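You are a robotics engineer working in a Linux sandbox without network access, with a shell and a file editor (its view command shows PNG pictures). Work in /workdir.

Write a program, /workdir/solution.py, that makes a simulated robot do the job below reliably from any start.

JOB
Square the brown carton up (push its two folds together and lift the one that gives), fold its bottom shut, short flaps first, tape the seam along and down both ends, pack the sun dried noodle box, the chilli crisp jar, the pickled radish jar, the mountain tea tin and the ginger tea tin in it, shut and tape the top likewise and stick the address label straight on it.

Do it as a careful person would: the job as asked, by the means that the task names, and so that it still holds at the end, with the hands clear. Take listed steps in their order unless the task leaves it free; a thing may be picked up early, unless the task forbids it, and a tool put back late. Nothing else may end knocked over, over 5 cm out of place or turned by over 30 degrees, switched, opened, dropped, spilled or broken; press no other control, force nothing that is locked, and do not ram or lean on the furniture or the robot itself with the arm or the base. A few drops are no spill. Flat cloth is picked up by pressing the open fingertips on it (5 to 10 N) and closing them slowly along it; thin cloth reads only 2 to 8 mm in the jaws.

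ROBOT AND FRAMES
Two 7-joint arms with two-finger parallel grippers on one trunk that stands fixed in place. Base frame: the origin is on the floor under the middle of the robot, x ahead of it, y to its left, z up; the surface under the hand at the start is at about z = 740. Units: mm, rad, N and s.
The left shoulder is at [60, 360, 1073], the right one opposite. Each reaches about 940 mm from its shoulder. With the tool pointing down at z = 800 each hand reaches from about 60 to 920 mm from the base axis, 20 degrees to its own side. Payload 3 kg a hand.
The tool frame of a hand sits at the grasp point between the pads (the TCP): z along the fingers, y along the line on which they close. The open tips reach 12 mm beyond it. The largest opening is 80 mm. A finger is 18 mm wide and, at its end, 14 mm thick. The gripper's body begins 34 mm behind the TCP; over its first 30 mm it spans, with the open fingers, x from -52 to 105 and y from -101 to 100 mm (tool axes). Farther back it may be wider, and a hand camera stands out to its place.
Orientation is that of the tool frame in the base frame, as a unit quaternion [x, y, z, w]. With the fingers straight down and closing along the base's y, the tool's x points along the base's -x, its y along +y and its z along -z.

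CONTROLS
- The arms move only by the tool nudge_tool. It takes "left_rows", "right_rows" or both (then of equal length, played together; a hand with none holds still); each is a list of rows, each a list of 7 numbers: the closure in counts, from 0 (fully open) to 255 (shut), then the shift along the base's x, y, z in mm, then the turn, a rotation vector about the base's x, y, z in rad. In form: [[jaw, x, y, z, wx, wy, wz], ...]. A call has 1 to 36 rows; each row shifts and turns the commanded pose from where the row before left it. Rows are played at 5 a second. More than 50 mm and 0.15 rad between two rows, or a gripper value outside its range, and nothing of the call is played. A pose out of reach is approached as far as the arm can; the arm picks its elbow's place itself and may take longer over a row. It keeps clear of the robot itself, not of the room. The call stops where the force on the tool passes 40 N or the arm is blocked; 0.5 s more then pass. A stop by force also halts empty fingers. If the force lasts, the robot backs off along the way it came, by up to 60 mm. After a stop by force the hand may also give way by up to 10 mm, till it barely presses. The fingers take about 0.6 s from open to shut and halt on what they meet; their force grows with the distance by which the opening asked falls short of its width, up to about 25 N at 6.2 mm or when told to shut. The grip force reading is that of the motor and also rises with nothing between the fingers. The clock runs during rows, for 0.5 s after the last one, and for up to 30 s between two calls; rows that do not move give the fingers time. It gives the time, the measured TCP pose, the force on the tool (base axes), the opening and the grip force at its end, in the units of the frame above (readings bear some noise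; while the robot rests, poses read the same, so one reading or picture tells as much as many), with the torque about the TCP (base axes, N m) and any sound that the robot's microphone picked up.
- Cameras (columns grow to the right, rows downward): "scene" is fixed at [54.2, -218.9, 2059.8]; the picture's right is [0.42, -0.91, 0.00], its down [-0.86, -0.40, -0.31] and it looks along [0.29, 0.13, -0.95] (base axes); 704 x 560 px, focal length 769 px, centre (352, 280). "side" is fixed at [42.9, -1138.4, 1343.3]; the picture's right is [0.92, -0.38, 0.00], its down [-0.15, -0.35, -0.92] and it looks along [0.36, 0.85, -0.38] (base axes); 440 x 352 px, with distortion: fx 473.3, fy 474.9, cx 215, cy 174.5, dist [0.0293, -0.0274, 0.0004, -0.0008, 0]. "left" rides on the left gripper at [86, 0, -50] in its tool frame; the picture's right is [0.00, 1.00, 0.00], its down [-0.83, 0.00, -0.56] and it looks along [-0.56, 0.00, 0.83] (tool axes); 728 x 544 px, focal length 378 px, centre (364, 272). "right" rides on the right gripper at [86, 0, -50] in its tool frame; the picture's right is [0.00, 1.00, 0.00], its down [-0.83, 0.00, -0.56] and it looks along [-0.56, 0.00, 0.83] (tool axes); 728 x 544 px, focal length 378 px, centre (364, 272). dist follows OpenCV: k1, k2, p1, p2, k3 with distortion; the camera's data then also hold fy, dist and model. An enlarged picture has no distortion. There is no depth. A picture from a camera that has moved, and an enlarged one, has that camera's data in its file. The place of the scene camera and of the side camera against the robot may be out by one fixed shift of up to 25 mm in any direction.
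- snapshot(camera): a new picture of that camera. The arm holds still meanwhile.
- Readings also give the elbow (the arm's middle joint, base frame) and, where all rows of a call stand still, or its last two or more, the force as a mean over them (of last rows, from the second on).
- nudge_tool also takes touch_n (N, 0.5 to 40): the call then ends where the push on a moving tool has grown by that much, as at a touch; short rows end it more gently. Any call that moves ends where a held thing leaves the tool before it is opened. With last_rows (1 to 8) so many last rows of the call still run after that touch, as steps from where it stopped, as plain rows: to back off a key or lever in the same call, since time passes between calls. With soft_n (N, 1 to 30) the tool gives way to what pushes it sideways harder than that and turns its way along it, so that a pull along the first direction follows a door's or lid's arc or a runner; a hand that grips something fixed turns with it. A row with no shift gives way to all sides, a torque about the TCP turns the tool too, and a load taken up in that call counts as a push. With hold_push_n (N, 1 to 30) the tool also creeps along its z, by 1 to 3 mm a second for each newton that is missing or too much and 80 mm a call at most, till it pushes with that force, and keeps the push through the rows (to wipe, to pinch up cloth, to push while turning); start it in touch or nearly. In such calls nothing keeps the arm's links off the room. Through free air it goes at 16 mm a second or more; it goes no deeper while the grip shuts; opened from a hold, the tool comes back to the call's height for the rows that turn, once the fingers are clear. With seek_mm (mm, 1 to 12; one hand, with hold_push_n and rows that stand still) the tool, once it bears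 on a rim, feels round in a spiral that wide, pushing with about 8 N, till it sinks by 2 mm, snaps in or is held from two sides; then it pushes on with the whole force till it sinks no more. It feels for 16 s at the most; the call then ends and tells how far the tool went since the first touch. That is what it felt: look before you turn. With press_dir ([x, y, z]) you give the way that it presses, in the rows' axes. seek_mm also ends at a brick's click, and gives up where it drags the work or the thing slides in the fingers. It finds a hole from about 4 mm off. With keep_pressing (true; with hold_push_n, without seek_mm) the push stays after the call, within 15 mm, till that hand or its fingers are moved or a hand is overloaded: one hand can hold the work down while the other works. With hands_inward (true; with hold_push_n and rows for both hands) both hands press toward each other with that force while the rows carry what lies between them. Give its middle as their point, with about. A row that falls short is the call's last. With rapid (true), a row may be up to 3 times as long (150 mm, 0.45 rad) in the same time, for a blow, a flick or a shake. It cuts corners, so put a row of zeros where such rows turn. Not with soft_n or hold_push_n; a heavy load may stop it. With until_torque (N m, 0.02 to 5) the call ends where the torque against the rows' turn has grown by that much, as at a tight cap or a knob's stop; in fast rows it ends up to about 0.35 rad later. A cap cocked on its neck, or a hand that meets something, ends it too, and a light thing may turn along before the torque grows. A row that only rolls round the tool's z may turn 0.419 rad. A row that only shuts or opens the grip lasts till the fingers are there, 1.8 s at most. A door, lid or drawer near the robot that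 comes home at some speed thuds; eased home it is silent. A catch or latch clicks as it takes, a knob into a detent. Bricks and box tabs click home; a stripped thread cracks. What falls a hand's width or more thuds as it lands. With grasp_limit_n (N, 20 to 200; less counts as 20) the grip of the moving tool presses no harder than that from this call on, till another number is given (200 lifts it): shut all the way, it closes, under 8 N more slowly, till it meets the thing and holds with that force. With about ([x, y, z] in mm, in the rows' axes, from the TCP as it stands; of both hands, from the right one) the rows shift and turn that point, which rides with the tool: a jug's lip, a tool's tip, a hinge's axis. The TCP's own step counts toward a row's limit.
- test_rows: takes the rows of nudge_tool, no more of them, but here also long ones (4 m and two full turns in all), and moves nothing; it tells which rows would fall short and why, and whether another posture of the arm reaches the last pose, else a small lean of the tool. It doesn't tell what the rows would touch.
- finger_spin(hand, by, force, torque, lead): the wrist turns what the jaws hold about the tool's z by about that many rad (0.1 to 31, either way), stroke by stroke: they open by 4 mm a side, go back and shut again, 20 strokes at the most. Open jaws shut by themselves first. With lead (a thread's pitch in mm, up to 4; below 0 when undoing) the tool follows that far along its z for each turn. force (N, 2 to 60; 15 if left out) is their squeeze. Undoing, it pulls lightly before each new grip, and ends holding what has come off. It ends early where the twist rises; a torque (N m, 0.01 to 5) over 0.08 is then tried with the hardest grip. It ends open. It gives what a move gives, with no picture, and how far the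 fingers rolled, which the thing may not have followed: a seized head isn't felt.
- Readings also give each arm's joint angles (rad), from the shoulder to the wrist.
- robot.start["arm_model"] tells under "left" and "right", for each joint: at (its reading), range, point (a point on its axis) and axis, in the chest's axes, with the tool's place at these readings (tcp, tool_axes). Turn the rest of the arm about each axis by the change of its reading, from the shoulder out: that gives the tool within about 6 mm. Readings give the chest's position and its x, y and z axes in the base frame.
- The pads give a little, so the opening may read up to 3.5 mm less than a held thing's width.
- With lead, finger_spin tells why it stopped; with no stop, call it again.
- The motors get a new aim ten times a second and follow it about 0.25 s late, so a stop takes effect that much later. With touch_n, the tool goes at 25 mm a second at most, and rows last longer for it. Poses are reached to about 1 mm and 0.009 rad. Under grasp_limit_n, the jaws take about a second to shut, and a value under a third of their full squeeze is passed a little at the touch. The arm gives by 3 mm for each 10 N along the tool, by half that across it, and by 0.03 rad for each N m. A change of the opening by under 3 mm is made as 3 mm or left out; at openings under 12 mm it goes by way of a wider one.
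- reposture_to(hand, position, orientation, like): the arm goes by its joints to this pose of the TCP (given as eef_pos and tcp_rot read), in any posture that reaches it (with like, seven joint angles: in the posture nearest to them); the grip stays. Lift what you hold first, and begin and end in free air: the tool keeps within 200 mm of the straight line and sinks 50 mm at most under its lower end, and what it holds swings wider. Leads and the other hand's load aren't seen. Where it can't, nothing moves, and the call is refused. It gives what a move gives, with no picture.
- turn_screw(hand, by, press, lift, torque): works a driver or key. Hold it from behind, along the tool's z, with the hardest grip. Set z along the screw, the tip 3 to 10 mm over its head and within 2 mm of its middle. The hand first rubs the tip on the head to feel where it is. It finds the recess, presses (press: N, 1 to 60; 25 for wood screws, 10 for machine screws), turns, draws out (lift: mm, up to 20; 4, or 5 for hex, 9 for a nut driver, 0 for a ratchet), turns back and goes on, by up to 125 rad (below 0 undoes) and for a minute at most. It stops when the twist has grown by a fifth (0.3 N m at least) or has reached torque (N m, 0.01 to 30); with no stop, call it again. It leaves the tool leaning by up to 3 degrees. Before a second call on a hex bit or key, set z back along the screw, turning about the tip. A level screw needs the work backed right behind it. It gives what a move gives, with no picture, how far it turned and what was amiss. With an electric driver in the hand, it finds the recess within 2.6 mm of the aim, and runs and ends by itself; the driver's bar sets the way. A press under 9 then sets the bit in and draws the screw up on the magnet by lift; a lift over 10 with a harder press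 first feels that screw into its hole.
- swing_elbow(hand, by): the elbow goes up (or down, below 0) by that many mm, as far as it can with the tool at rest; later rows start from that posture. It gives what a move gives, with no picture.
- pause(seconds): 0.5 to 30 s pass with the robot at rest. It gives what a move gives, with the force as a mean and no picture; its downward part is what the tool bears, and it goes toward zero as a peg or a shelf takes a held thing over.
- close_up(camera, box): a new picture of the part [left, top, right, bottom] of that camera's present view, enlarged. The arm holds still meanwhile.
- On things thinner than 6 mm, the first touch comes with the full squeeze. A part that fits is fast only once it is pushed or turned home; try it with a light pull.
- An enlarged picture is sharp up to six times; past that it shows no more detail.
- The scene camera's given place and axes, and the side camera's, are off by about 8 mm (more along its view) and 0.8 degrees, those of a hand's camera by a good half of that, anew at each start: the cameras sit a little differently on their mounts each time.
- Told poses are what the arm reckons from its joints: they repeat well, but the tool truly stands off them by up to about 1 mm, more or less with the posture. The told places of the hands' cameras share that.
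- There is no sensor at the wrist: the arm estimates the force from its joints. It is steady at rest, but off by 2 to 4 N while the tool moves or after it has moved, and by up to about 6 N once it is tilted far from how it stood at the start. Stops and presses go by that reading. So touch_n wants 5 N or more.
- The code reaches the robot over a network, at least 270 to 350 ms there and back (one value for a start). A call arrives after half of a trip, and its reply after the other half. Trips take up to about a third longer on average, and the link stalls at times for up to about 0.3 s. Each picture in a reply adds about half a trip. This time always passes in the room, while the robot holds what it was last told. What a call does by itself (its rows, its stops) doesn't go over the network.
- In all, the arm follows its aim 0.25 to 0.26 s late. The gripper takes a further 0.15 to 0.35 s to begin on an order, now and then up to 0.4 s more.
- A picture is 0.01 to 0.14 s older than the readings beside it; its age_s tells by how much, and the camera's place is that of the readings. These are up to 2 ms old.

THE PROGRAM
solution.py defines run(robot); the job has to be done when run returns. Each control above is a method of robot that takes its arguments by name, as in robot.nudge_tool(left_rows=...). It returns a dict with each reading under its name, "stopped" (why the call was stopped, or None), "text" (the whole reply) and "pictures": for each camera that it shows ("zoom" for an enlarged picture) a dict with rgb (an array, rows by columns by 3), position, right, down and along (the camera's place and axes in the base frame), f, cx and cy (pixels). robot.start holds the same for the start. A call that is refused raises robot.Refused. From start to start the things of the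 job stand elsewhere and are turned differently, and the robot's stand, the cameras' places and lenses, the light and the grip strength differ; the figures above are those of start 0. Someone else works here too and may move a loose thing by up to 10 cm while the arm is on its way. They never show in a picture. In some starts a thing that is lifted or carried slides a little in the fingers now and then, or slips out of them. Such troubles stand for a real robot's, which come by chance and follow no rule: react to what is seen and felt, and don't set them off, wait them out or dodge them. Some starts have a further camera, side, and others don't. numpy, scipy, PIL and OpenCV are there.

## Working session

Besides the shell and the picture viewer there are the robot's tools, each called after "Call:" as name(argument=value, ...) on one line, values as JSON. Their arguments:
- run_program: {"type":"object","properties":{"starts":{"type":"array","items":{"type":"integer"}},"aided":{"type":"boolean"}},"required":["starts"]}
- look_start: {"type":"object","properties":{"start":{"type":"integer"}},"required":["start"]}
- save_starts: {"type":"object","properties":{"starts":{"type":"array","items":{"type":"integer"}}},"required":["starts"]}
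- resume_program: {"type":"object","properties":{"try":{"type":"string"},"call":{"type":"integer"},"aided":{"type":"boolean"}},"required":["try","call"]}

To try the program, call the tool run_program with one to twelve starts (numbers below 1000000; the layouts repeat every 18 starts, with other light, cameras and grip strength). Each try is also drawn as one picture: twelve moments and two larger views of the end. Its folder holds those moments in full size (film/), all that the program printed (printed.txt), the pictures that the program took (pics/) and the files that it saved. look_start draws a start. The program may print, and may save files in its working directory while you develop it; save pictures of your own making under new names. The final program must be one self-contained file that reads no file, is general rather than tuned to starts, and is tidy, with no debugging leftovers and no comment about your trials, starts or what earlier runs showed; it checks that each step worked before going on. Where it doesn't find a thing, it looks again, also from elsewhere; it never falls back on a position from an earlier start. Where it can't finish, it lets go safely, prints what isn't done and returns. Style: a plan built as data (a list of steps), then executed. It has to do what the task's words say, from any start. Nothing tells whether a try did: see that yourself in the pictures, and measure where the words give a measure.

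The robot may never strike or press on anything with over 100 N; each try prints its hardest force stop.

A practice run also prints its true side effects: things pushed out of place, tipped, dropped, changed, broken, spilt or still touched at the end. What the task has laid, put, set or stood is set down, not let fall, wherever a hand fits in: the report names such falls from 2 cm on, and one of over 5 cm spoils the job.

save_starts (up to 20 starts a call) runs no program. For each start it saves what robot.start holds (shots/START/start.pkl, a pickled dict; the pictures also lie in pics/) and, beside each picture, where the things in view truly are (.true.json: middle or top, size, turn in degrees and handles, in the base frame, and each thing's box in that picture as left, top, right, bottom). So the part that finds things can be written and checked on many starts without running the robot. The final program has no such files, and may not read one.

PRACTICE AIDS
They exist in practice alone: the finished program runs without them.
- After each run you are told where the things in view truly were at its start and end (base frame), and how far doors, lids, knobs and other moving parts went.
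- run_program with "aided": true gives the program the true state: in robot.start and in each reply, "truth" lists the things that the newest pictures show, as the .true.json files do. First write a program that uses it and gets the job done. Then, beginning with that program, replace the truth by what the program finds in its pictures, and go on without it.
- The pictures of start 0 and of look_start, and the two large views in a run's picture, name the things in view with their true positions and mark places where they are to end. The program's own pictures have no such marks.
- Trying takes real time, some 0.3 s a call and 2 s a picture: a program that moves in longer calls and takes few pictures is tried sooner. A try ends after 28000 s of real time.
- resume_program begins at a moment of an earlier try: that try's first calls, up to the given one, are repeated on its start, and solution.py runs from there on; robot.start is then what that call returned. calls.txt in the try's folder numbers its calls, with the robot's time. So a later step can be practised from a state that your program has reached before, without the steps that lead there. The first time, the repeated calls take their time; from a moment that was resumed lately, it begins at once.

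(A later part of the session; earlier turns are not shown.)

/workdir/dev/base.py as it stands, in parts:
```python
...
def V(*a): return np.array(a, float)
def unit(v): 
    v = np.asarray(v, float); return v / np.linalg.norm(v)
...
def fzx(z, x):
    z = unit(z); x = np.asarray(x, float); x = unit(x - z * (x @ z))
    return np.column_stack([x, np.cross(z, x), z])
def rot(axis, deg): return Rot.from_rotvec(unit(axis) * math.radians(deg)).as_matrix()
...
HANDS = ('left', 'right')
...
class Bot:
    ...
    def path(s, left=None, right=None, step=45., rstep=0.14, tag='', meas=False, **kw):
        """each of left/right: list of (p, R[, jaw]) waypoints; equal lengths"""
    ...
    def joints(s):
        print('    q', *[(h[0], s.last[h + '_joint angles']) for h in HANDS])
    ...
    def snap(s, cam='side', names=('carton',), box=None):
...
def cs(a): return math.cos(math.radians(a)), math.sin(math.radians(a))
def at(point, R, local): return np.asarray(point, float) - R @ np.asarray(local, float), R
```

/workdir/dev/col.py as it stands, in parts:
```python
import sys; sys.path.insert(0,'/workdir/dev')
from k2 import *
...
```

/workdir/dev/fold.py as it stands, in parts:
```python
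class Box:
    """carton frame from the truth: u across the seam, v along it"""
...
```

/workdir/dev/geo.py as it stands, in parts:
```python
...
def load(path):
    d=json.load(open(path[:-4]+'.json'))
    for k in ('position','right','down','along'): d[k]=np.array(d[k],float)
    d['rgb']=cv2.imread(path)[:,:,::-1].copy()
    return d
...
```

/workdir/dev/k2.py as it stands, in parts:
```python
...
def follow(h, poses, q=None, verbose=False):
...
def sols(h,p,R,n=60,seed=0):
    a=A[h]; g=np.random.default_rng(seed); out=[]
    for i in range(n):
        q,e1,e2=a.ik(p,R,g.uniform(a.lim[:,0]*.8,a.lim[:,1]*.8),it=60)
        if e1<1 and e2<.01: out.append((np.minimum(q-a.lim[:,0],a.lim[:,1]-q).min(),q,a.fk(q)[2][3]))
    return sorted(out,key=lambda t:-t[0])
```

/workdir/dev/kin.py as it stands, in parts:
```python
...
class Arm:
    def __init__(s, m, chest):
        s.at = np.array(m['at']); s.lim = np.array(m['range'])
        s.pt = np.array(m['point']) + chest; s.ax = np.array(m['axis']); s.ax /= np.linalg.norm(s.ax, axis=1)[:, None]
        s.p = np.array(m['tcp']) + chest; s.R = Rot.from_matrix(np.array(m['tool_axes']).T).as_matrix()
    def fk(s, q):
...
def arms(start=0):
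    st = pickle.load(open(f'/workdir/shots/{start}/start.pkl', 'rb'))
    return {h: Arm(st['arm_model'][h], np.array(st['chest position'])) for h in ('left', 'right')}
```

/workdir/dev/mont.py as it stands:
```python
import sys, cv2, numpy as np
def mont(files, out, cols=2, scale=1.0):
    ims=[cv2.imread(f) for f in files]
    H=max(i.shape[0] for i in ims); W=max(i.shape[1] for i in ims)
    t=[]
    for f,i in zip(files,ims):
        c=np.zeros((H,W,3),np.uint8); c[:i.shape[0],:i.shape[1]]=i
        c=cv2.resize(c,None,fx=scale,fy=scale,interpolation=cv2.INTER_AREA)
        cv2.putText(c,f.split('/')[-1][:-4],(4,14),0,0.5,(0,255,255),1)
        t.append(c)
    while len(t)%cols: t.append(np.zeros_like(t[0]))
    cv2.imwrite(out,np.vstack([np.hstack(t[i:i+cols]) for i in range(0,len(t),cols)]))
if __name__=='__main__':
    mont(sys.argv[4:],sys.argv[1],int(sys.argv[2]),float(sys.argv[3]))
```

Call:
resume_program(try="040_start11", call=104, aided=true)

```text
start 11: the program ran to its end; ended at 231 s after 24 calls; force stops 0; side effects: gp carton back bottom is still touched; gp carton front bottom is still touched; picture: runs/042_start11/film.png
truly, at the start (base frame, mm): brown carton middle [378.0, -52.0, 742.0], turned -90.0 degrees; sun dried noodle box middle [630.0, -45.0, 760.0], turned -90.0 degrees; brown carton inside top [336.0, -52.0, 813.0], turned -90.0 degrees; chilli crisp jar middle [311.0, 208.0, 772.0], turned -33.0 degrees; pickled radish jar middle [332.0, 110.0, 772.0], turned 99.0 degrees; mountain tea tin middle [460.0, 184.0, 774.0], turned -88.0 degrees; ginger tea tin middle [518.0, 116.0, 774.0], turned -79.0 degrees; address label middle [625.0, 143.0, 815.0], turned -86.0 degrees; carton leaflet middle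 [774.0, -150.0, 873.0], turned -90.0 degrees; brown carton back top flap middle [462.0, -192.0, 751.0], turned to 0.0 degrees (shut 90.0, open 0.0); red tape gun middle [500.0, -369.0, 769.0], turned 7.0 degrees; brown carton right top flap middle [458.0, -222.0, 744.0], turned to -0.0 degrees (shut 90.0, open 0.0); brown carton front top flap middle [461.0, -52.0, 742.0], turned to 0.0 degrees (shut 90.0, open 0.0); brown carton left top flap middle [457.0, -22.0, 748.0], turned to 0.0 degrees (shut 90.0, open 0.0); brown carton back wall middle [378.0, -192.0, 751.0], turned to 178.0 degrees (shut 90.0, open 0.0); brown carton right wall middle [378.0, -222.0, 744.0], turned to 2.0 degrees (shut 90.0, open 0.0)
truly, at the end (base frame, mm): brown carton middle [414.0, -109.0, 859.0], turned -92.0 degrees; sun dried noodle box middle [630.0, -45.0, 760.0], turned -90.0 degrees; brown carton inside top [486.0, -112.0, 901.0], turned -92.0 degrees; chilli crisp jar middle [311.0, 208.0, 772.0], turned -33.0 degrees; pickled radish jar middle [371.0, 225.0, 772.0], turned 99.0 degrees; mountain tea tin middle [442.0, 225.0, 774.0], turned -90.0 degrees; ginger tea tin middle [505.0, 225.0, 774.0], turned -90.0 degrees; address label middle [625.0, 143.0, 815.0], turned -86.0 degrees; brown carton left bottom flap middle [488.0, -46.0, 904.0], turned to 89.2 degrees (shut 90.0, open 0.0); brown carton left wall middle [490.0, -10.0, 859.0], turned to 89.4 degrees (shut 90.0, open 0.0); brown carton back bottom flap middle [522.0, -114.0, 912.0], turned to 82.3 degrees (shut 90.0, open 0.0); brown carton front bottom flap middle [449.0, -110.0, 911.0], turned to 83.0 degrees (shut 90.0, open 0.0); brown carton back wall middle [558.0, -116.0, 859.0], turned to 90.6 degrees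 (shut 90.0, open 0.0); brown carton right bottom flap middle [483.0, -178.0, 904.0], turned to 89.2 degrees (shut 90.0, open 0.0); brown carton left top flap middle [490.0, -10.0, 779.0], turned to -0.0 degrees (shut 90.0, open 0.0); brown carton back top flap middle [557.0, -116.0, 775.0], turned to 1.2 degrees (shut 90.0, open 0.0)
truly, parts that move: brown carton back top flap turns from 90 (shut) to 0 (open) degrees: 0 at the start, 0 to 1.2 on the way, 1.2 at the end; brown carton right top flap turns from 90 (shut) to 0 (open) degrees: -0 at the start, -0 to -0 on the way, 0 at the end; brown carton front top flap turns from 90 (shut) to 0 (open) degrees: 0 at the start, 0 to 0.6 on the way, 0.4 at the end; brown carton left top flap turns from 90 (shut) to 0 (open) degrees: 0 at the start, 0 to 0 on the way, -0 at the end; brown carton back wall turns from 90 (shut) to 0 (open) degrees: 178 at the start, 90.6 to 178 on the way, 90.6 at the end; brown carton right wall turns from 90 (shut) to 0 (open) degrees: 2 at the start, 2 to 89.4 on the way, 89.4 at the end; brown carton front bottom flap turns from 90 (shut) to 0 (open) degrees: 0.1 at the start, -1.1 to 83 on the way, 83 at the end; brown carton right bottom flap turns from 90 (shut) to 0 (open) degrees: 92.4 at the start, 87.2 to 92.4 on the way, 89.2 at the end
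   SNAP C back bottom 58.8; C front bottom 0.1; C left bottom 91.7; C left wall 87.9; C right bottom 92.4
      box [ 485.5 -116.5  859.5] yaw -2.0 tilt 90
 t 198.1 | l [522.3 -56.9 965.6] F[ 2.1 -2.   0. ] w0.0 
 t 199.6 | l [521.9 -57.1 947. ] F[ 2.8 -3.4  3.3] w0.0 
   SNAP C back bottom 59.2; C front bottom 0.1; C left bottom 86.2; C left wall 87.8; C right bottom 88.7
       [413.0, -112.0, 859.0]
 t 201.6 | r [ 505.7 -208.2  936.4] F[1.8 1.4 0.3] w12.2 
 t 203.1 | r [ 504.  -252.   936.4] F[1.6 2.8 1.8] w12.2 
   SNAP C back bottom 56.9; C front bottom 0.1; C left bottom 85.9; C left wall 87.7; C right bottom 88.7
       [411.0, -110.0, 859.0]
 t 205.2 | l [522.4 -56.7 927.7] F[ 0.9 -0.6  6.4] w0.0 
    off left [1.  1.  2.9] 0.004
   SNAP C back bottom 84.9; C front bottom 0.1; C left bottom 89.1; C left wall 87.2; C right bottom 89.5
       [418.0, -109.0, 859.0]
 t 208.6 | r [ 409.5 -204.6  962. ] F[1.4 4.  1.3] w42.2 
 t 210.6 | r [ 409.8 -204.6  961.9] F[3.1 4.2 2.2] w3.0 
 t 213.4 | r [ 457.9 -206.7  937.1] F[2.3 2.3 3.7] w3.0 
   SNAP C back bottom 87.1; C front bottom 57.8; C left bottom 89.4; C left wall 87.5; C right bottom 89.6
       [416.0, -108.0, 860.0]
    q ('l', [-1.922, -0.73, 2.41, 1.538, 0.667, 1.496, 0.284]) ('r', [-0.052, 0.265, -0.091, 2.548, 1.487, 1.627, 1.361])
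 t 218.0 | l [488.4 -46.2 969.6] F[ 2.8 -0.3  0.1] w80.2 
   SNAP C back bottom 49.5; C front bottom 58.5; C left bottom 87.8; C left wall 89.3; C right bottom 87.2
       [414.0, -108.0, 860.0]
 t 220.2 | l [488.8 -46.7 942.2] F[1.9 0.4 1.5] w80.2 
 t 221.6 | r [ 457.1 -206.6  936.4] F[2.1 2.3 1.4] w12.9 
 t 223.6 | r [ 454.3 -286.   936.9] F[2.9 2.6 0.5] w12.9 
   SNAP C back bottom 58.1; C front bottom 53.9; C left bottom 87.4; C left wall 89.4; C right bottom 87.7
       [416.0, -109.0, 859.0]
 t 225.8 | l [490.  -47.  929.7] F[ 3.1  0.9 12.2] w79.4 
    off left [ 2.1 -0.5  6.2] 0.007
   SNAP C back bottom 75.8; C front bottom 76.0; C left bottom 88.8; C left wall 89.4; C right bottom 88.8
       [415.0, -109.0, 859.0]
 t 227.4 | l [490.1 -47.1 926.1] F[ 1.2  1.1 13.8] w79.0 
    off left [ 2.2 -0.6  6.6] 0.01
 t 230.1 | r [ 455.2 -385.1 1086. ] F[2.2 2.  2.3] w12.9 
   SNAP C back bottom 82.3; C front bottom 83.0; C left bottom 89.2; C left wall 89.4; C right bottom 89.2
      box [ 486.  -112.5  859. ] yaw -2.0 tilt 90
```

```bash
cd /workdir; cut -c1-150 runs/042*/printed.txt | head -14; tail -2 runs/042*/calls.txt; python3 dev/mont.py pics/m.png 3 0.7 $(ls $(ls -d runs/* | tail -1)/pics/*zoom.png | tail -3)
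```

```text
   SNAP C back bottom 58.8; C front bottom 0.1; C left bottom 91.7; C left wall 87.9; C right bottom 92.4
      box [ 485.5 -116.5  859.5] yaw -2.0 tilt 90
 t 198.1 | l [522.3 -56.9 965.6] F[ 2.1 -2.   0. ] w0.0 
 t 199.6 | l [521.9 -57.1 947. ] F[ 2.8 -3.4  3.3] w0.0 
   SNAP C back bottom 59.2; C front bottom 0.1; C left bottom 86.2; C left wall 87.8; C right bottom 88.7
       [413.0, -112.0, 859.0]
 t 201.6 | r [ 505.7 -208.2  936.4] F[1.8 1.4 0.3] w12.2 
 t 203.1 | r [ 504.  -252.   936.4] F[1.6 2.8 1.8] w12.2 
   SNAP C back bottom 56.9; C front bottom 0.1; C left bottom 85.9; C left wall 87.7; C right bottom 88.7
       [411.0, -110.0, 859.0]
 t 205.2 | l [522.4 -56.7 927.7] F[ 0.9 -0.6  6.4] w0.0 
    off left [1.  1.  2.9] 0.004
   SNAP C back bottom 84.9; C front bottom 0.1; C left bottom 89.1; C left wall 87.2; C right bottom 89.5
       [418.0, -109.0, 859.0]
127 230.1 s nudge_tool
128 230.4 s close_up
```

View /workdir/pics/m.png

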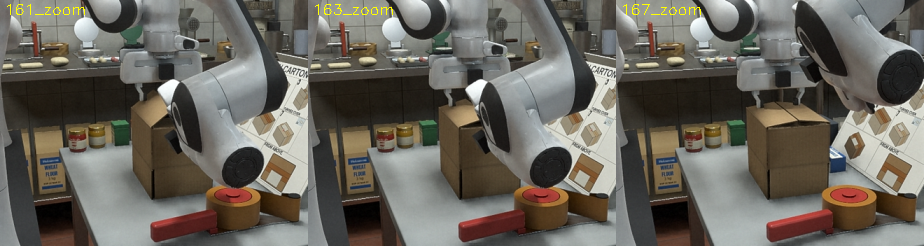

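```bash
cd /workdir; grep -l "ROLLER\|tape gun" runs/*/solution.py | tr '\n' ' '; f=$(grep -l "ROLLER" runs/*/solution.py | tail -1); echo $f; sed -n '/^def run/,$p' $f; d=$(dirname $f); cut -c1-200 $d/printed.txt | head -30; ls $d/pics/*.png
```

```text
runs/011_start11/solution.py runs/012_start11/solution.py runs/013_start11/solution.py runs/013_start11/solution.py
def run(robot):
    b = Bot(robot)
    b.go('left', [400, 60, 900])
    p, R = look_pose([420, -120, 760], [0, -1, -0.8], 300, [1, 0, 0])
    b.go('left', p, R)
    box = [164, 122, 564, 422]
    for lean, dz, y in ((35, 6, -130), (-30, 5, -130), (10, 8, -130)):
        b.go('right', *gun_pose([470, y, 785], lean)); print(b.last['right_joint angles'])
        b.go('right', *gun_pose([470, y, 765 - dz], lean), step=3)
        b.snap('left', ('gun', 'tape'), box=box)
        b.go('right', *gun_pose([410, y, 765 - dz], lean), step=5); print(b.last['right_ft_torque'])
        b.go('right', *gun_pose([400, y, 785], lean), step=5)
        b.snap('left', ('gun', 'tape', 'inside'), box=box)
 t 20.7 | l [400.1  59.4 900.7] F[ 1.  -0.3 -1.6] w0.0 
 t 22.0 | l [421.   17.4 925.4] F[ 0.6 -0.4 -0.3] w0.0 
 t 23.9 | r [ 390.9 -130.   957. ] F[ 0.5  1.9 -2.3] w22.0 
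[0.22, -0.176, 0.016, 2.869, 1.843, 1.147, -0.176]
 t 26.6 | r [ 391.7 -129.7  935.2] F[0.3 1.6 9.4] w22.0 
    off right [0.2 0.3 4.1] 0.032
   SNAP red tape gun [434.0, -128.0, 907.0] y0.0 t90
 t 30.4 | r [ 332.5 -129.6  934.1] F[0.8 2.8 6.8] w22.4 
    off right [1.  0.4 3. ] 0.03
[0.03, -0.74, -0.11]
 t 32.5 | r [ 320.7 -129.8  956.5] F[ 0.6  1.8 -4. ] w22.0 
   SNAP C inside [336.0, -52.0, 813.0] y-90.0 tNone; red tape gun [363.0, -129.0, 927.0] y0.0 t90
 t 35.7 | r [ 592.3 -130.2  928.3] F[-0.5  3.2 -3.2] w22.0 
[2.409, -0.714, -2.224, 2.07, 0.922, 0.99, 1.353]
 t 38.3 | r [ 593.4 -130.1  905.4] F[4.6 2.4 4.5] w22.0 
   SNAP red tape gun [585.0, -129.0, 859.0] y180.0 t90
 t 42.1 | r [ 532.6 -129.8  905. ] F[3.  3.2 4.9] w22.0 
[0.3, 0.4, -0.11]
 t 44.2 | r [ 521.9 -129.7  928.8] F[ 1.9  2.6 -1.8] w22.0 
   SNAP C inside [322.0, -52.0, 813.0] y-90.0 tNone; red tape gun [515.0, -128.0, 883.0] y-180.0 t90
 t 46.8 | r [ 470.7 -130.8  974.6] F[ 0.8  1.1 -2.5] w22.0 
[1.721, -0.243, -1.529, 2.583, 1.457, 0.958, 0.44]
 t 49.6 | r [ 471.2 -130.2  951.5] F[-0.1  1.3 17.3] w22.0 
    off right [-0.4 -0.2  5.4] 0.012
   SNAP red tape gun [495.0, -129.0, 911.0] y0.0 t90
 t 53.4 | r [ 413.4 -129.4  951.9] F[ 4.6  1.3 16.8] w22.0 
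    off right [1.8 0.6 5.8] 0.017
[0.24, -0.25, 0.1]
 t 55.5 | r [ 400.8 -130.1  975.3] F[-0.2  3.  -4.5] w22.0 
   SNAP C inside [322.0, -52.0, 813.0] y-90.0 tNone; red tape gun [425.0, -129.0, 935.0] y-2.0 t90
runs/013_start11/pics/021_zoom.png
runs/013_start11/pics/025_zoom.png
runs/013_start11/pics/029_zoom.png
runs/013_start11/pics/033_zoom.png
runs/013_start11/pics/037_zoom.png
runs/013_start11/pics/041_zoom.png
```

```bash
cd /workdir; grep -n -B3 -A12 "^DROOP" runs/011_start11/solution.py | head -50; python3 dev/mont.py pics/m.png 3 0.6 $(ls runs/013_start11/pics/*zoom.png)
```

```text
(no output)
```

View /workdir/pics/m.png

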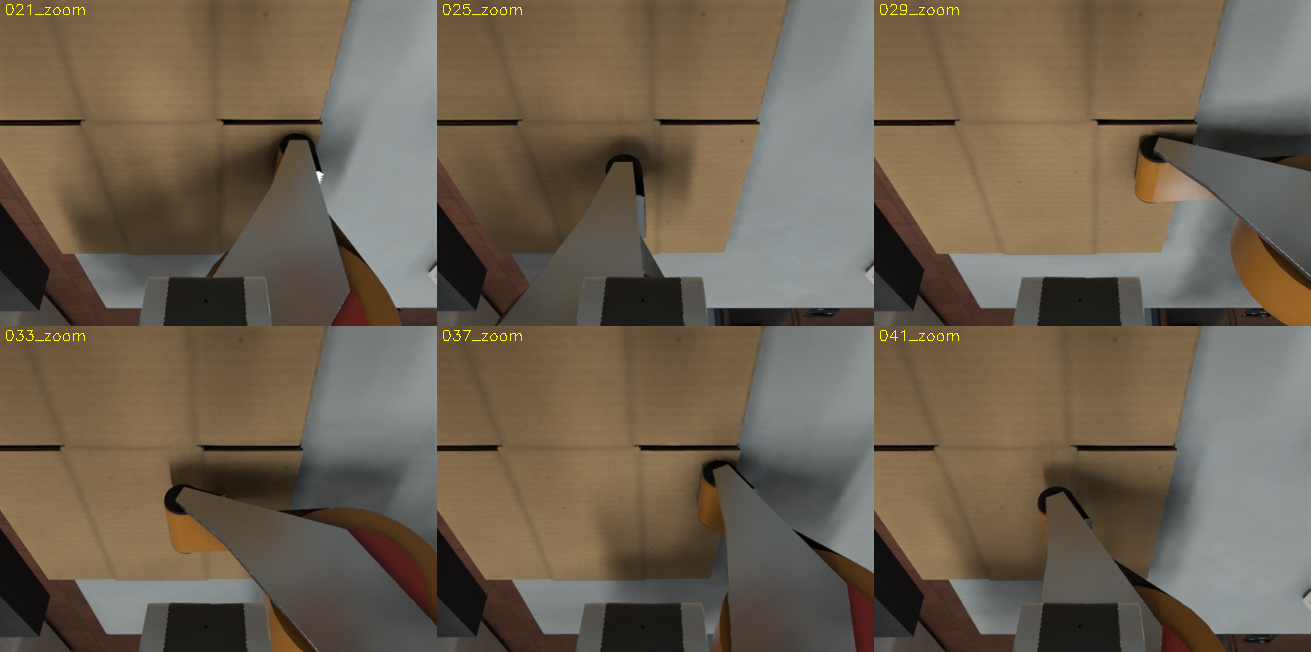

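```bash
cd /workdir; grep -n "DROOP\|ROLLER" -A2 runs/013_start11/solution.py | head -20; grep -l "red tape gun'" runs/*/solution.py | tr '\n' ' '; for f in $(grep -l "red tape gun'" runs/*/solution.py | tail -1); do sed -n '/^def run/,$p' $f | head -30; done; python3 dev/mont.py pics/m.png 3 0.58 $(ls runs/003_start0/pics/*zoom.png) runs/003_start0/pics/0{06,29}_right.png
```

```text
86:DROOP = rot(Y, 19)      # gun axes (hand-like) in the tool frame
87:ROLLER = DROOP @ V(-186, -34.4, 0)
88-def gun_pose(roller, lean):
89:    R = rot(Y, -lean) @ fzx(Y, Z) @ DROOP.T
90:    return V(*roller) - R @ ROLLER, R
91-def run(robot):
92-    b = Bot(robot)
```

View /workdir/pics/m.png

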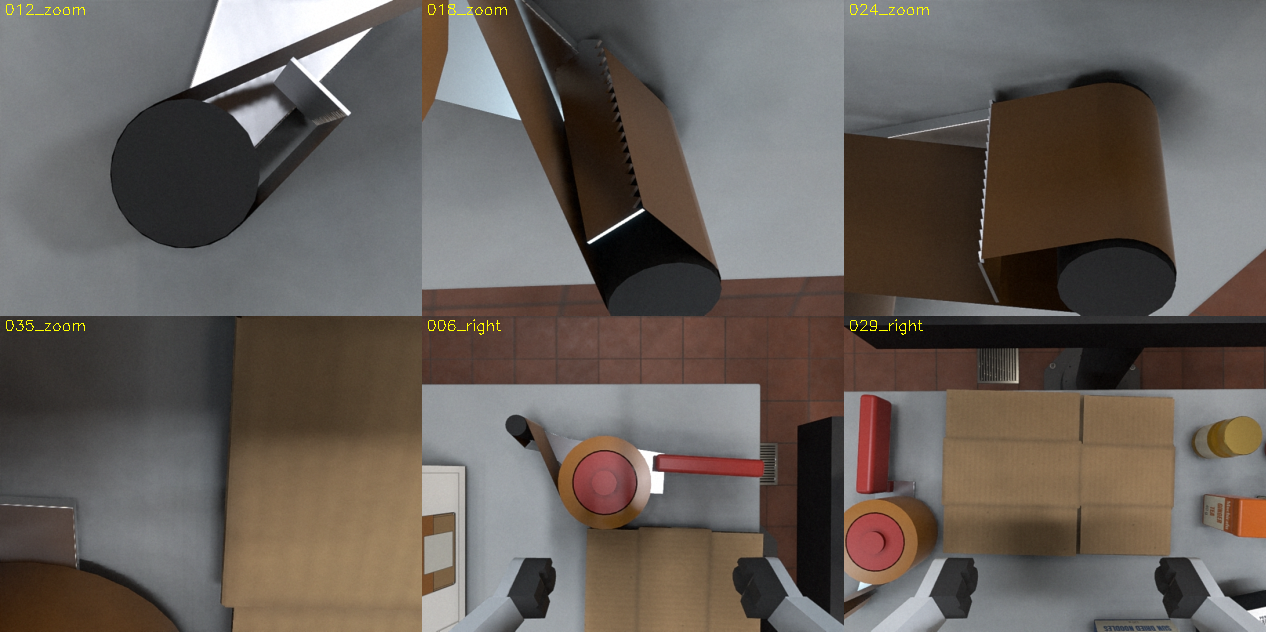

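```bash
cd /workdir; cat > /tmp/t.py <<'E'
import sys; sys.path.insert(0,'dev')
from col import *
DROOP=rot(Y,19); ROLLER=DROOP@V(-186,-34.4,0)
def G(c,Q,v,z,e):
    R=Q@fzx(X,V(0,*cs(e)))@DROOP.T
    return c+Q@V(0,v,z)-R@ROLLER,R
for c,yaw in ((V(486,-112,859),-2),(V(486,-112,792),-2),(V(440,-200,859),0),(V(440,-200,792),0),(V(480,-290,859),0),(V(480,-290,792),20),(V(650,-200,859),20),(V(700,-170,859),45)):
    Q=rot(Z,yaw)
    P=[G(c,Q,*a) for a in ((-130,2,92),(-116,52,92),(-104,64,80),(0,64,70),(104,64,40),(116,2,35),(116,2,60))]
    S=sols('right',*P[0],n=12)
    best=None
    for m,q,e in S[:6]:
        Qs,w,err=follow('right',P,q)
        if best is None or w-err>best[0]: best=(w-err,w,err,Qs)
    print(c,yaw,'none' if best is None else (round(best[1],2),round(best[2],1),best[3][0],best[3][-2]))
    Qs,w,err=follow('right',P); print('    from home',round(w,2),round(err,1),Qs[0],Qs[-2])
E
python3 /tmp/t.py
```

```text
[ 486. -112.  859.] -2 (np.float64(0.21), np.float64(0.0), array([ 0.25, -0.52, -0.06,  2.83, -2.64,  0.46, -0.38]), array([ 0.39,  0.7 ,  0.9 ,  1.89, -1.88,  1.73, -1.82]))
    from home 0.2 0.0 [ 0.18 -0.51  0.02  2.83 -2.66  0.45 -0.33] [ 0.32  0.75  0.98  1.9  -1.94  1.79 -1.83]
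[ 486. -112.  792.] -2 (np.float64(0.12), np.float64(0.0), array([ 1.  , -0.5 , -0.87,  2.92, -2.71,  0.81, -0.57]), array([ 1.32,  0.63, -0.23,  1.85, -1.46,  1.25, -1.68]))
    from home 0.11 0.0 [ 0.11 -0.33  0.14  2.87 -2.75  0.66 -0.15] [ 0.5   0.78  0.76  1.86 -1.9   1.71 -1.72]
[ 440. -200.  859.] 0 (np.float64(0.06), np.float64(0.0), array([ 0.58, -0.95, -0.93,  2.97, -2.78,  0.42, -1.  ]), array([ 0.48,  0.3 ,  0.71,  2.27, -1.68,  1.5 , -1.65]))
    from home 0.0 48.7 [ 0.5  -0.86 -0.78  2.96 -2.86  0.38 -0.79] [-0.99 -1.59  1.61  1.71 -2.86 -0.58  0.42]
[ 440. -200.  792.] 0 none
    from home 0.0 21.6 [ 0.74 -1.66 -1.94  3.04 -2.86  0.75 -2.01] [ 1.36  0.39 -0.22  2.24 -1.56  1.27 -1.51]
[ 480. -290.  859.] 0 (np.float64(0.15), np.float64(0.0), array([ 0.77, -1.2 , -1.42,  2.78, -2.71,  0.36, -1.57]), array([ 1.19,  0.1 , -0.23,  2.46, -1.73,  1.21, -1.57]))
    from home 0.0 0.0 [ 0.74 -1.04 -1.32  2.75 -2.86  0.3  -1.26] [ 0.12  0.14  0.86  2.46 -1.79  1.32 -1.59]
[ 480. -290.  792.] 20 (np.float64(0.03), np.float64(0.0), array([ 1.15, -1.34, -1.77,  2.44, -2.73,  0.07, -1.93]), array([ 2.65, -0.51, -1.68,  2.8 , -2.28,  1.6 , -1.52]))
    from home 0.0 0.0 [ 0.01 -0.12 -0.36  2.68  2.17  0.81  0.51] [-0.53 -1.59  1.96  2.41  2.86 -0.1   1.19]
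[ 650. -200.  859.] 20 (np.float64(0.15), np.float64(0.0), array([-1.38,  1.09,  1.41,  2.  , -2.71,  0.14, -1.52]), array([-0.25,  0.52,  1.12,  2.27, -2.35,  1.24, -1.77]))
    from home 0.0 1.0 [ 0.07  0.15 -0.1   2.15  2.32  0.52  0.67] [-1.12 -1.47  1.76  1.87  2.86 -0.09  0.84]
[ 700. -170.  859.] 45 (np.float64(0.0), np.float64(4.3), array([-1.06,  1.72,  1.6 ,  1.71, -1.35,  0.41, -3.49]), array([-0.71,  0.47,  1.38,  2.45, -2.86,  0.89, -1.6 ]))
    from home 0.0 14.5 [-0.03  0.49  0.03  1.7   1.73  0.76  1.05] [-0.83 -1.73  1.7   2.38  2.86  0.63  0.93]
```

```bash
cd /workdir; python3 dev/lay.py | cut -c1-400 | sed 's/ | .*red/ gun/' | cut -c1-110; which gcc cc clang; python3 -c "import numba" 
```

```text
0 no carton ['sun dried noodle box', 'brown carton inside', 'chilli crisp jar', 'pickled radish jar', 'mountai
1 flat centre [ 565. -220.] yaw 0.0 gun [  29 -264] 0; 
2 flat centre [ 427. -295.] yaw 9.0 gun [  20 -254] -12; carton [334 -74] -98; 
3 flat centre [ 523. -161.] yaw 24.0 gun [-101 -232] -26; carton [ 259 -158] -114; 
4 flat centre [ 399. -195.] yaw -10.0 | sun [201 179] -81; chilli [ 41 281] 115; pickled [-164  310] -95; moun
5 flat centre [ 367. -122.] yaw -5.0 gun [  58 -239] 9; 
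6 flat centre [ 492. -179.] yaw 20.0 | sun [170  64] -110; chilli [-76 265] 52; pickled [  2 362] 92; mountain
7 flat centre [ 434. -134.] yaw -9.0 gun [ 104 -249] 13; 
8 flat centre [ 461. -173.] yaw -4.0 gun [  76 -232] 2; carton [364  -2] -86; 
9 flat centre [ 495. -202.] yaw 4.0 | sun [197 115] -98; chilli [-50 307] 50; pickled [-128  355] -90; mountai
10 flat centre [ 446. -198.] yaw 15.0 | sun [ 89 226] -185; chilli [ 33 332] -105; pickled [128 324] 111; moun
11 flat centre [ 378. -122.] yaw 0.0 gun [ 122 -247] 7; 
12 flat centre [ 450. -117.] yaw -3.0 gun [  87 -266] 4; 
13 no carton ['sun dried noodle box', 'brown carton inside', 'chilli crisp jar', 'pickled radish jar', 'mounta
14 flat centre [ 453. -195.] yaw -2.0 | sun [219 144] -88; chilli [-71 334] 35; pickled [-50 231] 17; mountain
15 flat centre [ 731. -144.] yaw 45.0 | sun [165 109] -90; chilli [-168  317] -217; pickled [-136  223] -109; 
16 flat centre [ 736. -211.] yaw 48.0 | sun [263  99] -96; chilli [-55 334] -41; pickled [ 23 233] 126; mounta
17 flat centre [ 576. -265.] yaw 3.0 | sun [151  73] -93; chilli [-99 316] -85; pickled [-166  160] -182; mounwhich: no gcc in (/usr/local/sbin:/usr/local/bin:/usr/sbin:/usr/bin:/sbin:/bin)
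which: no cc in (/usr/local/sbin:/usr/local/bin:/usr/sbin:/usr/bin:/sbin:/bin)
which: no clang in (/usr/local/sbin:/usr/local/bin:/usr/sbin:/usr/bin:/sbin:/bin)
Traceback (most recent call last):
  File "<string>", line 1, in <module>
    import numba
ModuleNotFoundError: No module named 'numba'
```

View /workdir/pics/lay.png

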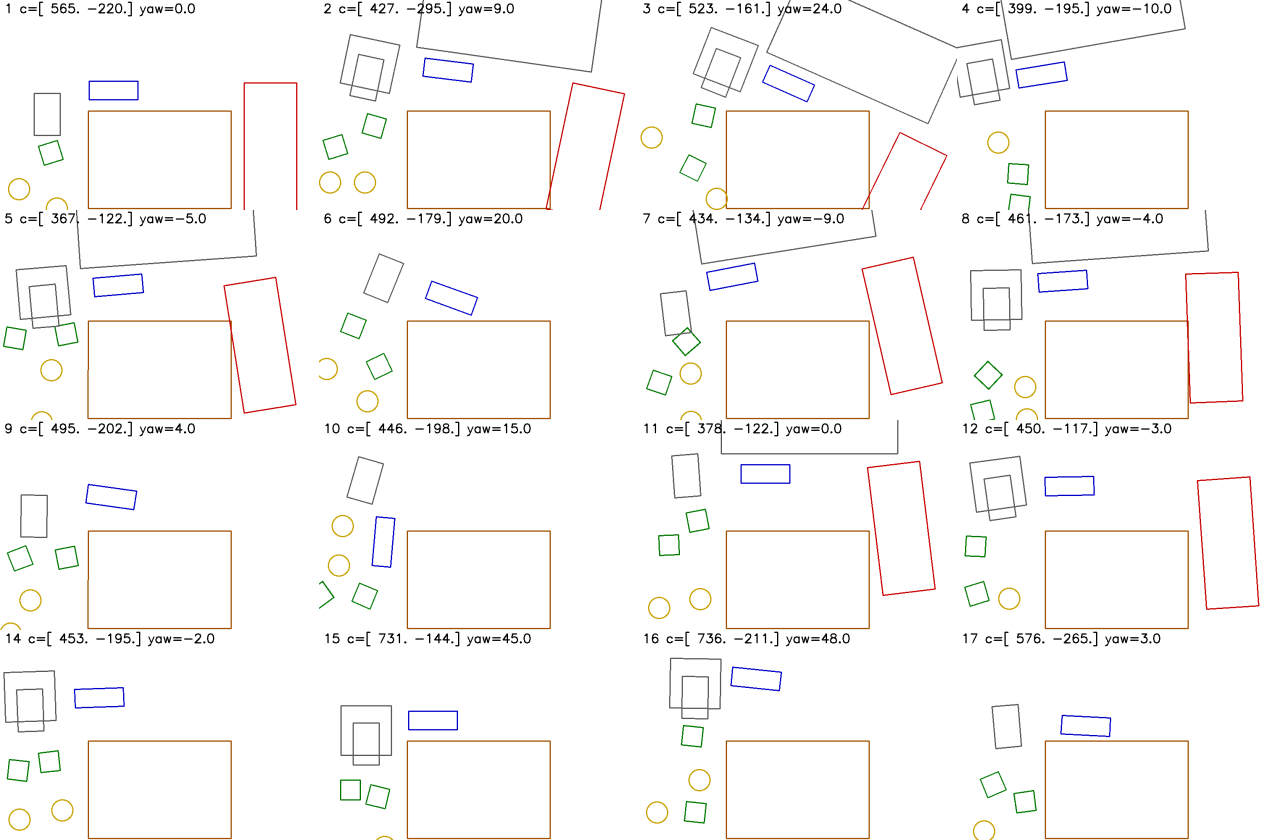

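```bash
cd /workdir; cat > dev/bk.py <<'E'
import sys; sys.path.insert(0,'/workdir/dev')
from base import *
import pickle
class Arm:
    def __init__(s, m, chest):
        s.at = V(*m['at']); s.lim = np.array(m['range']); s.pt = np.array(m['point']) + chest
        s.ax = np.array([unit(a) for a in m['axis']]); s.p = V(*m['tcp']) + chest
        s.R = Rot.from_matrix(np.array(m['tool_axes']).T).as_matrix()
        s.K = np.array([np.cross(np.eye(3), a) for a in s.ax]); s.K2 = s.K @ s.K
        s.link = np.diff(np.vstack([s.pt, s.p]), axis=0)
    def fk(s, q):
        d = (q - s.at)[..., None, None]
        r = np.eye(3) + np.sin(d) * s.K + (1 - np.cos(d)) * s.K2
        R = r[..., 0, :, :]; P = [np.broadcast_to(s.pt[0], q.shape[:-1] + (3,))]; A = []
        for i in range(7):
            if i: R = R @ r[..., i, :, :]
            A.append(R @ s.ax[i]); P.append(P[-1] + R @ s.link[i])
        return P[-1], R @ s.R, np.stack(P[:-1], -2), np.stack(A, -2)
    def ik(s, q, p, R, n):
        mid, half = s.lim.mean(1), (s.lim[:, 1] - s.lim[:, 0]) / 2
        for k in range(n + 1):
            pp, RR, P, A = s.fk(q)
            e = np.concatenate([(p - pp) / 300, Rot.from_matrix(R @ RR.swapaxes(-1, -2)).as_rotvec()], -1)
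            if k == n: break
            Jt = np.concatenate([np.cross(A, pp[:, None] - P) / 300, A], -1)
            W = np.clip(1.02 - ((q - mid) / half) ** 6, 0.02, 1)[..., None] * Jt
            d = (W @ np.linalg.solve(Jt.swapaxes(1, 2) @ W + 1e-4 * np.eye(6), e[..., None]))[..., 0]
            q = np.clip(q + d * np.minimum(1, 0.4 / (np.abs(d).max(1, keepdims=True) + 1e-9)), *s.lim.T)
        return q, 300 * np.linalg.norm(e, axis=1)
    def margin(s, q):
        m = np.minimum(q - s.lim[:, 0], s.lim[:, 1] - q).min(-1)
        return np.minimum(m, np.minimum(np.abs(q[..., 5]) - 0.05, q[..., 3] - 0.5))
def arms(start=11):
    st = pickle.load(open(f'/workdir/shots/{start}/start.pkl', 'rb'))
    return {h: Arm(st['arm_model'][h], np.array(st['chest position'])) for h in HANDS}
A = arms()
def dense(poses, step=40, rstep=0.15):
    out = [poses[0]]
    for (p0, R0), (p1, R1) in zip(poses, poses[1:]):
        o = Rot.from_matrix(R1 @ R0.T).as_rotvec(); n = max(1, math.ceil(max(np.linalg.norm(p1 - p0) / step, np.linalg.norm(o) / rstep) - 1e-6))
        out += [(p0 + (p1 - p0) * k / n, Rot.from_rotvec(o * k / n).as_matrix() @ R0) for k in range(1, n + 1)]
    return np.array([o[0] for o in out]), np.array([o[1] for o in out])
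def scan(h, poses, frames, K=10, seed=0):
    """best joint margin of a path given in the carton's frame, for each (c, yaw)"""
    a = A[h]; p, R = dense(poses); g = np.random.default_rng(seed); sg = 1 if h == 'right' else -1
    Q = np.repeat([rot(Z, y) for c, y in frames], K, 0); C = np.repeat([c for c, y in frames], K, 0); N = len(C)
    q = np.column_stack([g.uniform(-1, 1, N), g.uniform(-.5, .8, N), g.uniform(-.8, .8, N), g.uniform(1.2, 2.6, N), g.uniform(-2.4, 2.4, N), g.uniform(.6, 2.2, N), sg * g.uniform(-3, 1.6, N)])
    q, e = a.ik(q, C + Q @ p[0], Q @ R[0], 30); q0 = q
    m = a.margin(q) - e
    for k in range(1, len(p)):
        q, e = a.ik(q, C + Q @ p[k], Q @ R[k], 3)
        m = np.minimum(m, np.minimum(a.margin(q) - np.maximum(e - .5, 0), (a.fk(q)[2][:, 3, 2] - 1000) / 200))
    m = m.reshape(-1, K); i = m.argmax(1)
    return m.max(1), q0.reshape(-1, K, 7)[np.arange(len(i)), i]
def table(h, poses, cs_, yaws, K=10):
    m = scan(h, poses, [(c, y) for c in cs_ for y in yaws], K)[0].reshape(len(cs_), -1)
    print(' ' * 17 + ''.join('%5d' % y for y in yaws))
    for c, r in zip(cs_, m): print('%4d %5d %4d  ' % tuple(c), ''.join('    .' if x < 0.02 else '%5.0f' % (100 * x) for x in r))
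E
cat > /tmp/t.py <<'E'
import sys; sys.path.insert(0,'dev')
from bk import *
DROOP=rot(Y,19); ROLLER=DROOP@V(-186,-34.4,0)
def G(v,z,e):
    R=fzx(X,V(0,*cs(e)))@DROOP.T
    return V(0,v,z)-R@ROLLER,R
def F(a, s=1, r=54, v=-91):
    Rr = rot(Y, -a * s)
    return V(70 * s, 0, 48) + Rr @ V(2 * s, v, r), Rr @ fzx(Y, Z)
T=[G(*a) for a in ((-140,2,92),(-116,52,92),(-104,64,80),(0,64,70),(104,64,40),(116,2,35),(116,2,60))]
P=[F(0,v=-150),F(0),F(60),F(60,v=-140),F(0,-1,v=-140),F(0,-1),F(60,-1),F(60,-1,v=-150)]
C=[V(x,y,z) for x,y in ((400,-120),(470,-120),(440,-200),(450,-270),(540,-180),(560,-250),(660,-120),(700,-200)) for z in (859,792)]
t=time.time()
print('tape, yaw = psi-90'); table('right',T,C,range(-45,211,15))
print('pinch right, azimuth = yaw+90'); table('right',P,C,range(-60,76,15))
print('pinch left, azimuth = yaw+90'); table('left',P,C,range(120,256,15))
print(time.time()-t)
E
python3 /tmp/t.py
```

```text
tape, yaw = psi-90
                   -45  -30  -15    0   15   30   45   60   75   90  105  120  135  150  165  180  195  210
 400  -120  859       .    .    .    .    .   10    .    2    .    .    .    .   15   48   76   88   73   65
 400  -120  792       .    .    .    .    .    .    .    .    .    .    .    .   22   48   77   97   86   77
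 470  -120  859       8    .    4   16    .    .    .    .    .    .    .    6   34   67   59   51   56   12
 470  -120  792       8    .    4    .    .    .    .    .    .    .    .   12   36   67   61   57   62   14
 440  -200  859       .    .    .    6    9    4    .    .    .    .    .    8   40   70   89   76   67   58
 440  -200  792       .    .    .    .    .    .    .    .    .    .    .   11   39   70   95   90   79   63
 450  -270  859       .    .    .    9    .    .    .    .    .    .    .   33   57   86   83   71   67   57
 450  -270  792       .    .    .    .    .    .    .    .    .    .    .   28   57   85   96   84   78   56
 540  -180  859       9   10   21    8   11    .    .    .    .    .    .   31   45   12    .    .    .    .
 540  -180  792       9    8   19    .    .    .    .    .    .    .    5   33   47   20    .    .    .    .
 560  -250  859       5   10   20    .    .    .    .    .    .    .   17   48   33    .    .    .    .    .
 560  -250  792       8   14    .    .    .    .    .    .    .    .   19   51   36    .    .   18    .    .
 660  -120  859       .    .   52    .    .    .    .    .   24   20    .    .    .    .    .    .    .    .
 660  -120  792       .    .   40    .    .    .    .    .   25   28    .    .    .    .    .    .    .    .
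 700  -200  859       .    .   24    .    .    .    .    4   26    .    .    .    .    .    .    .    .    .
 700  -200  792       .    .   16    .    .    .    .    3   26    .    .    .    .    .    .    .    .    .
pinch right, azimuth = yaw+90
                   -60  -45  -30  -15    0   15   30   45   60   75
 400  -120  859       .    .    .    .   12   39   66   80   73   34
 400  -120  792       .    .    .    .   23   47   70   73   65   20
 470  -120  859       .    .    .    9   33   61   69   65    .    .
 470  -120  792       .    .    .   19   41   66   73   60    .    .
 440  -200  859       .    .    .    8   35   62   81   71   50    .
 440  -200  792       .    .    .   18   43   67   84   70   40    .
 450  -270  859       .    .    .   26   52   75   77   64   32    .
 450  -270  792       .    .    9   33   54   80   76   61   11    .
 540  -180  859       .    .    9   33   59   64   55    .    .    .
 540  -180  792       .    .   18   41   65   71   55    .    .    .
 560  -250  859       .    .   21   46   66   63   31    .    .    .
 560  -250  792       .    9   30   53   73   62   15    .    .    .
 660  -120  859       .   27   45   57   45   34    .    .    .    .
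 660  -120  792       .   32   48   67   52   30    .    .    .    .
 700  -200  859       6   36   55   48   36    .    .    .    .    .
 700  -200  792      24   43   63   57   44    .    .    .    .    .
pinch left, azimuth = yaw+90
                   120  135  150  165  180  195  210  225  240  255
 400  -120  859      30   48   55   43   19    5    2    .   11   26
 400  -120  792      10   50   65   51   30   15   15   17   16   33
 470  -120  859       .   35   46   57   39   21    .    .   23   31
 470  -120  792       .   34   53   67   48   35    7    .   18   39
 440  -200  859       .   31   43   59   45   27    .    .   34   56
 440  -200  792       .   30   51   69   52   26    .    .   19   59
 450  -270  859       .    .   36   57   63   15    .    .   44   74
 450  -270  792       .    .   43   65   66   26    .   18   54   56
 540  -180  859       .    .   29   44   68   51    .    .   10   55
 540  -180  792       .    .   34   52   73   48   11    .   32   57
 560  -250  859       .    .    .   37   67   43    .    .   22   50
 560  -250  792       .    .    .   43   73   51    .    .   17   58
 660  -120  859       .    .    .   26   45   71   29    .    .   27
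 660  -120  792       .    .    .   25   53   79   38    .    .   29
 700  -200  859       .    .    .    .   35   70   28    .    5   37
 700  -200  792       .    .    .    .   39   69   33    .    .   44
3.148035764694214
```

```bash
cd /workdir; cat > dev/gun.py <<'E'
DROOP = rot(Y, 19); ROLLER = DROOP @ V(-186, -34.4, 0)
def gun(B, v, z, e, u=0):
    R = B.Q @ fzx(X, V(0, *cs(e))) @ DROOP.T
    return B.P(u, v, z) - R @ ROLLER, R
def gunlook(b, B, cam='side', box=[60, 30, 330, 270]):
    b.snap(cam, ('tape', 'front bottom', 'back bottom'), box=box)
    print('      ', b.T.get('brown carton', {}).get('centre'), 'T', b.last['right_ft_torque'])
E
cat dev/base.py dev/fold.py dev/gun.py > solution.py; cat >> solution.py <<'E'
def run(robot):
    b = Bot(robot); B = Box(b, 'bottom'); b.jaw['left'] = 0; b.jaw['right'] = 100
    RL = B.Q @ rot(X, -35) @ fzx(-Z, Y); RT = B.Q @ fzx(-Z, Y)
    b.path(left=[(B.P(0, 70, 48 + 12 + 14), RT), (B.P(0, 70, 48 + 12 + 18), RT, 130)], step=8)
    b.path(left=[at(B.P(0, 88, 52 + 15), RL, [8, 0, 12]), at(B.P(0, 88, 52 - 5), RL, [8, 0, 12])], step=8); gunlook(b, B)
    Rg = rot(Z, 7) @ fzx(-Z, -X); g = V(409, -398, 769) + rot(Z, 7) @ V(47, 0, 0)
    b.path(right=[(g + V(0, 0, 250), Rg), (g + V(0, 0, 60), Rg)]); b.joints()
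    b.path(right=[(g, Rg)], step=15); b.path(right=[(g, Rg, 255)])
    b.path(right=[(g + V(0, 0, 20), Rg), (g + V(0, 0, 120), Rg)], step=10); gunlook(b, B); b.snap('right', ('tape',))
    b.path(right=[gun(B, -230, 30, 60, 30), gun(B, -170, 2, 90), gun(B, -135, 2, 90)], step=30); b.joints(); gunlook(b, B); b.snap('right', ('tape',))
E
```

```text
(no output)
```

Call:
resume_program(try="042_start11", call=128, aided=true)

```text
start 11: the program ran to its end; ended at 258 s after 13 calls; force stops 0; side effects: gp carton back bottom is still touched; gp carton front bottom is still touched; gp gun is still touched; picture: runs/043_start11/film.png
truly, at the start (base frame, mm): brown carton middle [378.0, -52.0, 742.0], turned -90.0 degrees; sun dried noodle box middle [630.0, -45.0, 760.0], turned -90.0 degrees; brown carton inside top [336.0, -52.0, 813.0], turned -90.0 degrees; chilli crisp jar middle [311.0, 208.0, 772.0], turned -33.0 degrees; pickled radish jar middle [332.0, 110.0, 772.0], turned 99.0 degrees; mountain tea tin middle [460.0, 184.0, 774.0], turned -88.0 degrees; ginger tea tin middle [518.0, 116.0, 774.0], turned -79.0 degrees; address label middle [625.0, 143.0, 815.0], turned -86.0 degrees; carton leaflet middle [774.0, -150.0, 873.0], turned -90.0 degrees; brown carton back top flap middle [462.0, -192.0, 751.0], turned to 0.0 degrees (shut 90.0, open 0.0); red tape gun middle [500.0, -369.0, 769.0], turned 7.0 degrees; brown carton right top flap middle [458.0, -222.0, 744.0], turned to -0.0 degrees (shut 90.0, open 0.0); brown carton front top flap middle [461.0, -52.0, 742.0], turned to 0.0 degrees (shut 90.0, open 0.0); brown carton left top flap middle [457.0, -22.0, 748.0], turned to 0.0 degrees (shut 90.0, open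 0.0); brown carton back wall middle [378.0, -192.0, 751.0], turned to 178.0 degrees (shut 90.0, open 0.0); brown carton right wall middle [378.0, -222.0, 744.0], turned to 2.0 degrees (shut 90.0, open 0.0)
truly, at the end (base frame, mm): brown carton middle [416.0, -98.0, 864.0], turned -93.0 degrees; sun dried noodle box middle [630.0, -45.0, 760.0], turned -90.0 degrees; brown carton inside top [488.0, -99.0, 906.0], turned -93.0 degrees; chilli crisp jar middle [311.0, 208.0, 772.0], turned -33.0 degrees; pickled radish jar middle [371.0, 225.0, 772.0], turned 99.0 degrees; mountain tea tin middle [442.0, 225.0, 774.0], turned -90.0 degrees; ginger tea tin middle [505.0, 225.0, 774.0], turned -90.0 degrees; address label middle [625.0, 143.0, 815.0], turned -86.0 degrees; brown carton left bottom flap middle [491.0, -34.0, 904.0], turned to 90.0 degrees (shut 90.0, open 0.0); brown carton left wall middle [493.0, -1.0, 859.0], turned to 89.3 degrees (shut 90.0, open 0.0); red tape gun middle [480.0, -298.0, 998.0], turned 33.0 degrees; brown carton front bottom flap middle [452.0, -97.0, 911.0], turned to 90.3 degrees (shut 90.0, open 0.0); brown carton back bottom flap middle [524.0, -102.0, 912.0], turned to 90.3 degrees (shut 90.0, open 0.0); brown carton back wall middle [560.0, -106.0, 864.0], turned to 90.7 degrees (shut 90.0, open 0.0); brown carton right bottom flap middle [485.0, -166.0, 911.0], turned to 90.0 degrees (shut 90.0, open 0.0); brown carton left top flap middle [492.0, -5.0, 779.0], turned to -0.0 degrees (shut 90.0, open 0.0)
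truly, parts that move: brown carton back top flap turns from 90 (shut) to 0 (open) degrees: 0 at the start, 0 to 1.2 on the way, 1.2 at the end; brown carton right top flap turns from 90 (shut) to 0 (open) degrees: -0 at the start, -0 to -0 on the way, 0 at the end; brown carton front top flap turns from 90 (shut) to 0 (open) degrees: 0 at the start, 0 to 0.7 on the way, 0.7 at the end; brown carton left top flap turns from 90 (shut) to 0 (open) degrees: 0 at the start, 0 to 0 on the way, -0 at the end; brown carton back wall turns from 90 (shut) to 0 (open) degrees: 178 at the start, 90.5 to 178 on the way, 90.7 at the end; brown carton right wall turns from 90 (shut) to 0 (open) degrees: 2 at the start, 2 to 89.5 on the way, 89.5 at the end; brown carton front bottom flap turns from 90 (shut) to 0 (open) degrees: 0.1 at the start, -1.1 to 90.3 on the way, 90.3 at the end; brown carton right bottom flap turns from 90 (shut) to 0 (open) degrees: 92.4 at the start, 87.2 to 92.4 on the way, 90 at the end
   SNAP C back bottom 82.3; C front bottom 83.0; C left bottom 89.2; C left wall 89.4; C right bottom 89.2
      box [ 486.  -112.5  859. ] yaw -2.0 tilt 90
 t 233.1 | l [487.1 -42.3 933.2] F[-0.2 -0.8  3.6] w39.5 
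    off left [-1.3  0.2 -3.8] 0.003
 t 235.6 | l [489.  -24.6 924.4] F[ 0.6 -2.8 22.6] w38.4 
    off left [-0.1 -0.4  4. ] 0.007
   SNAP C back bottom 90.3; C front bottom 90.3
       [416.0, -99.0, 863.0] T [0.2, 0.06, 0.05]
 t 242.2 | r [ 455.2 -391.4  829.7] F[-0.5  0.4 -0.1] w49.0 
    q ('l', [-1.773, -0.297, 2.423, 2.243, 1.29, 0.693, -1.962]) ('r', [-0.023, 0.106, -0.052, 2.731, 0.014, 0.304, -0.209])
 t 243.8 | r [ 455.3 -392.1  768.9] F[ 0.9 -1.4  1.1] w49.0 
 t 245.7 | r [ 454.9 -392.   769.4] F[ 0.5 -2.2  1.4] w22.0 
 t 249.0 | r [ 454.4 -391.9  889.3] F[ 0.6 -1.3 -5.2] w22.0 
   SNAP C back bottom 90.3; C front bottom 90.3; red tape gun [499.0, -369.0, 888.0] y7.0 t1
       [416.0, -98.0, 864.0] T [0.01, 0.4, -0.14]
   SNAP red tape gun [499.0, -369.0, 888.0] y7.0 t1
 t 257.0 | r [ 479.8 -281.1 1047.2] F[-1.3 -1.8 -2.2] w22.0 
    q ('l', [-1.772, -0.297, 2.421, 2.243, 1.29, 0.693, -1.962]) ('r', [-0.773, -1.075, 1.321, 2.779, 2.805, 0.335, 1.37])
   SNAP C back bottom 90.3; C front bottom 90.3; red tape gun [480.0, -298.0, 999.0] y12.0 t90
       [416.0, -98.0, 864.0] T [0.16, 0.09, 0.21]
   SNAP red tape gun [481.0, -298.0, 999.0] y38.0 t90
```

```bash
cd /workdir; tail -2 runs/043*/calls.txt; python3 dev/mont.py pics/m.png 3 0.58 $(ls $(ls -d runs/* | tail -1)/pics/*.png | tail -5)
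```

```text
140 257.4 s close_up
141 257.9 s snapshot
```

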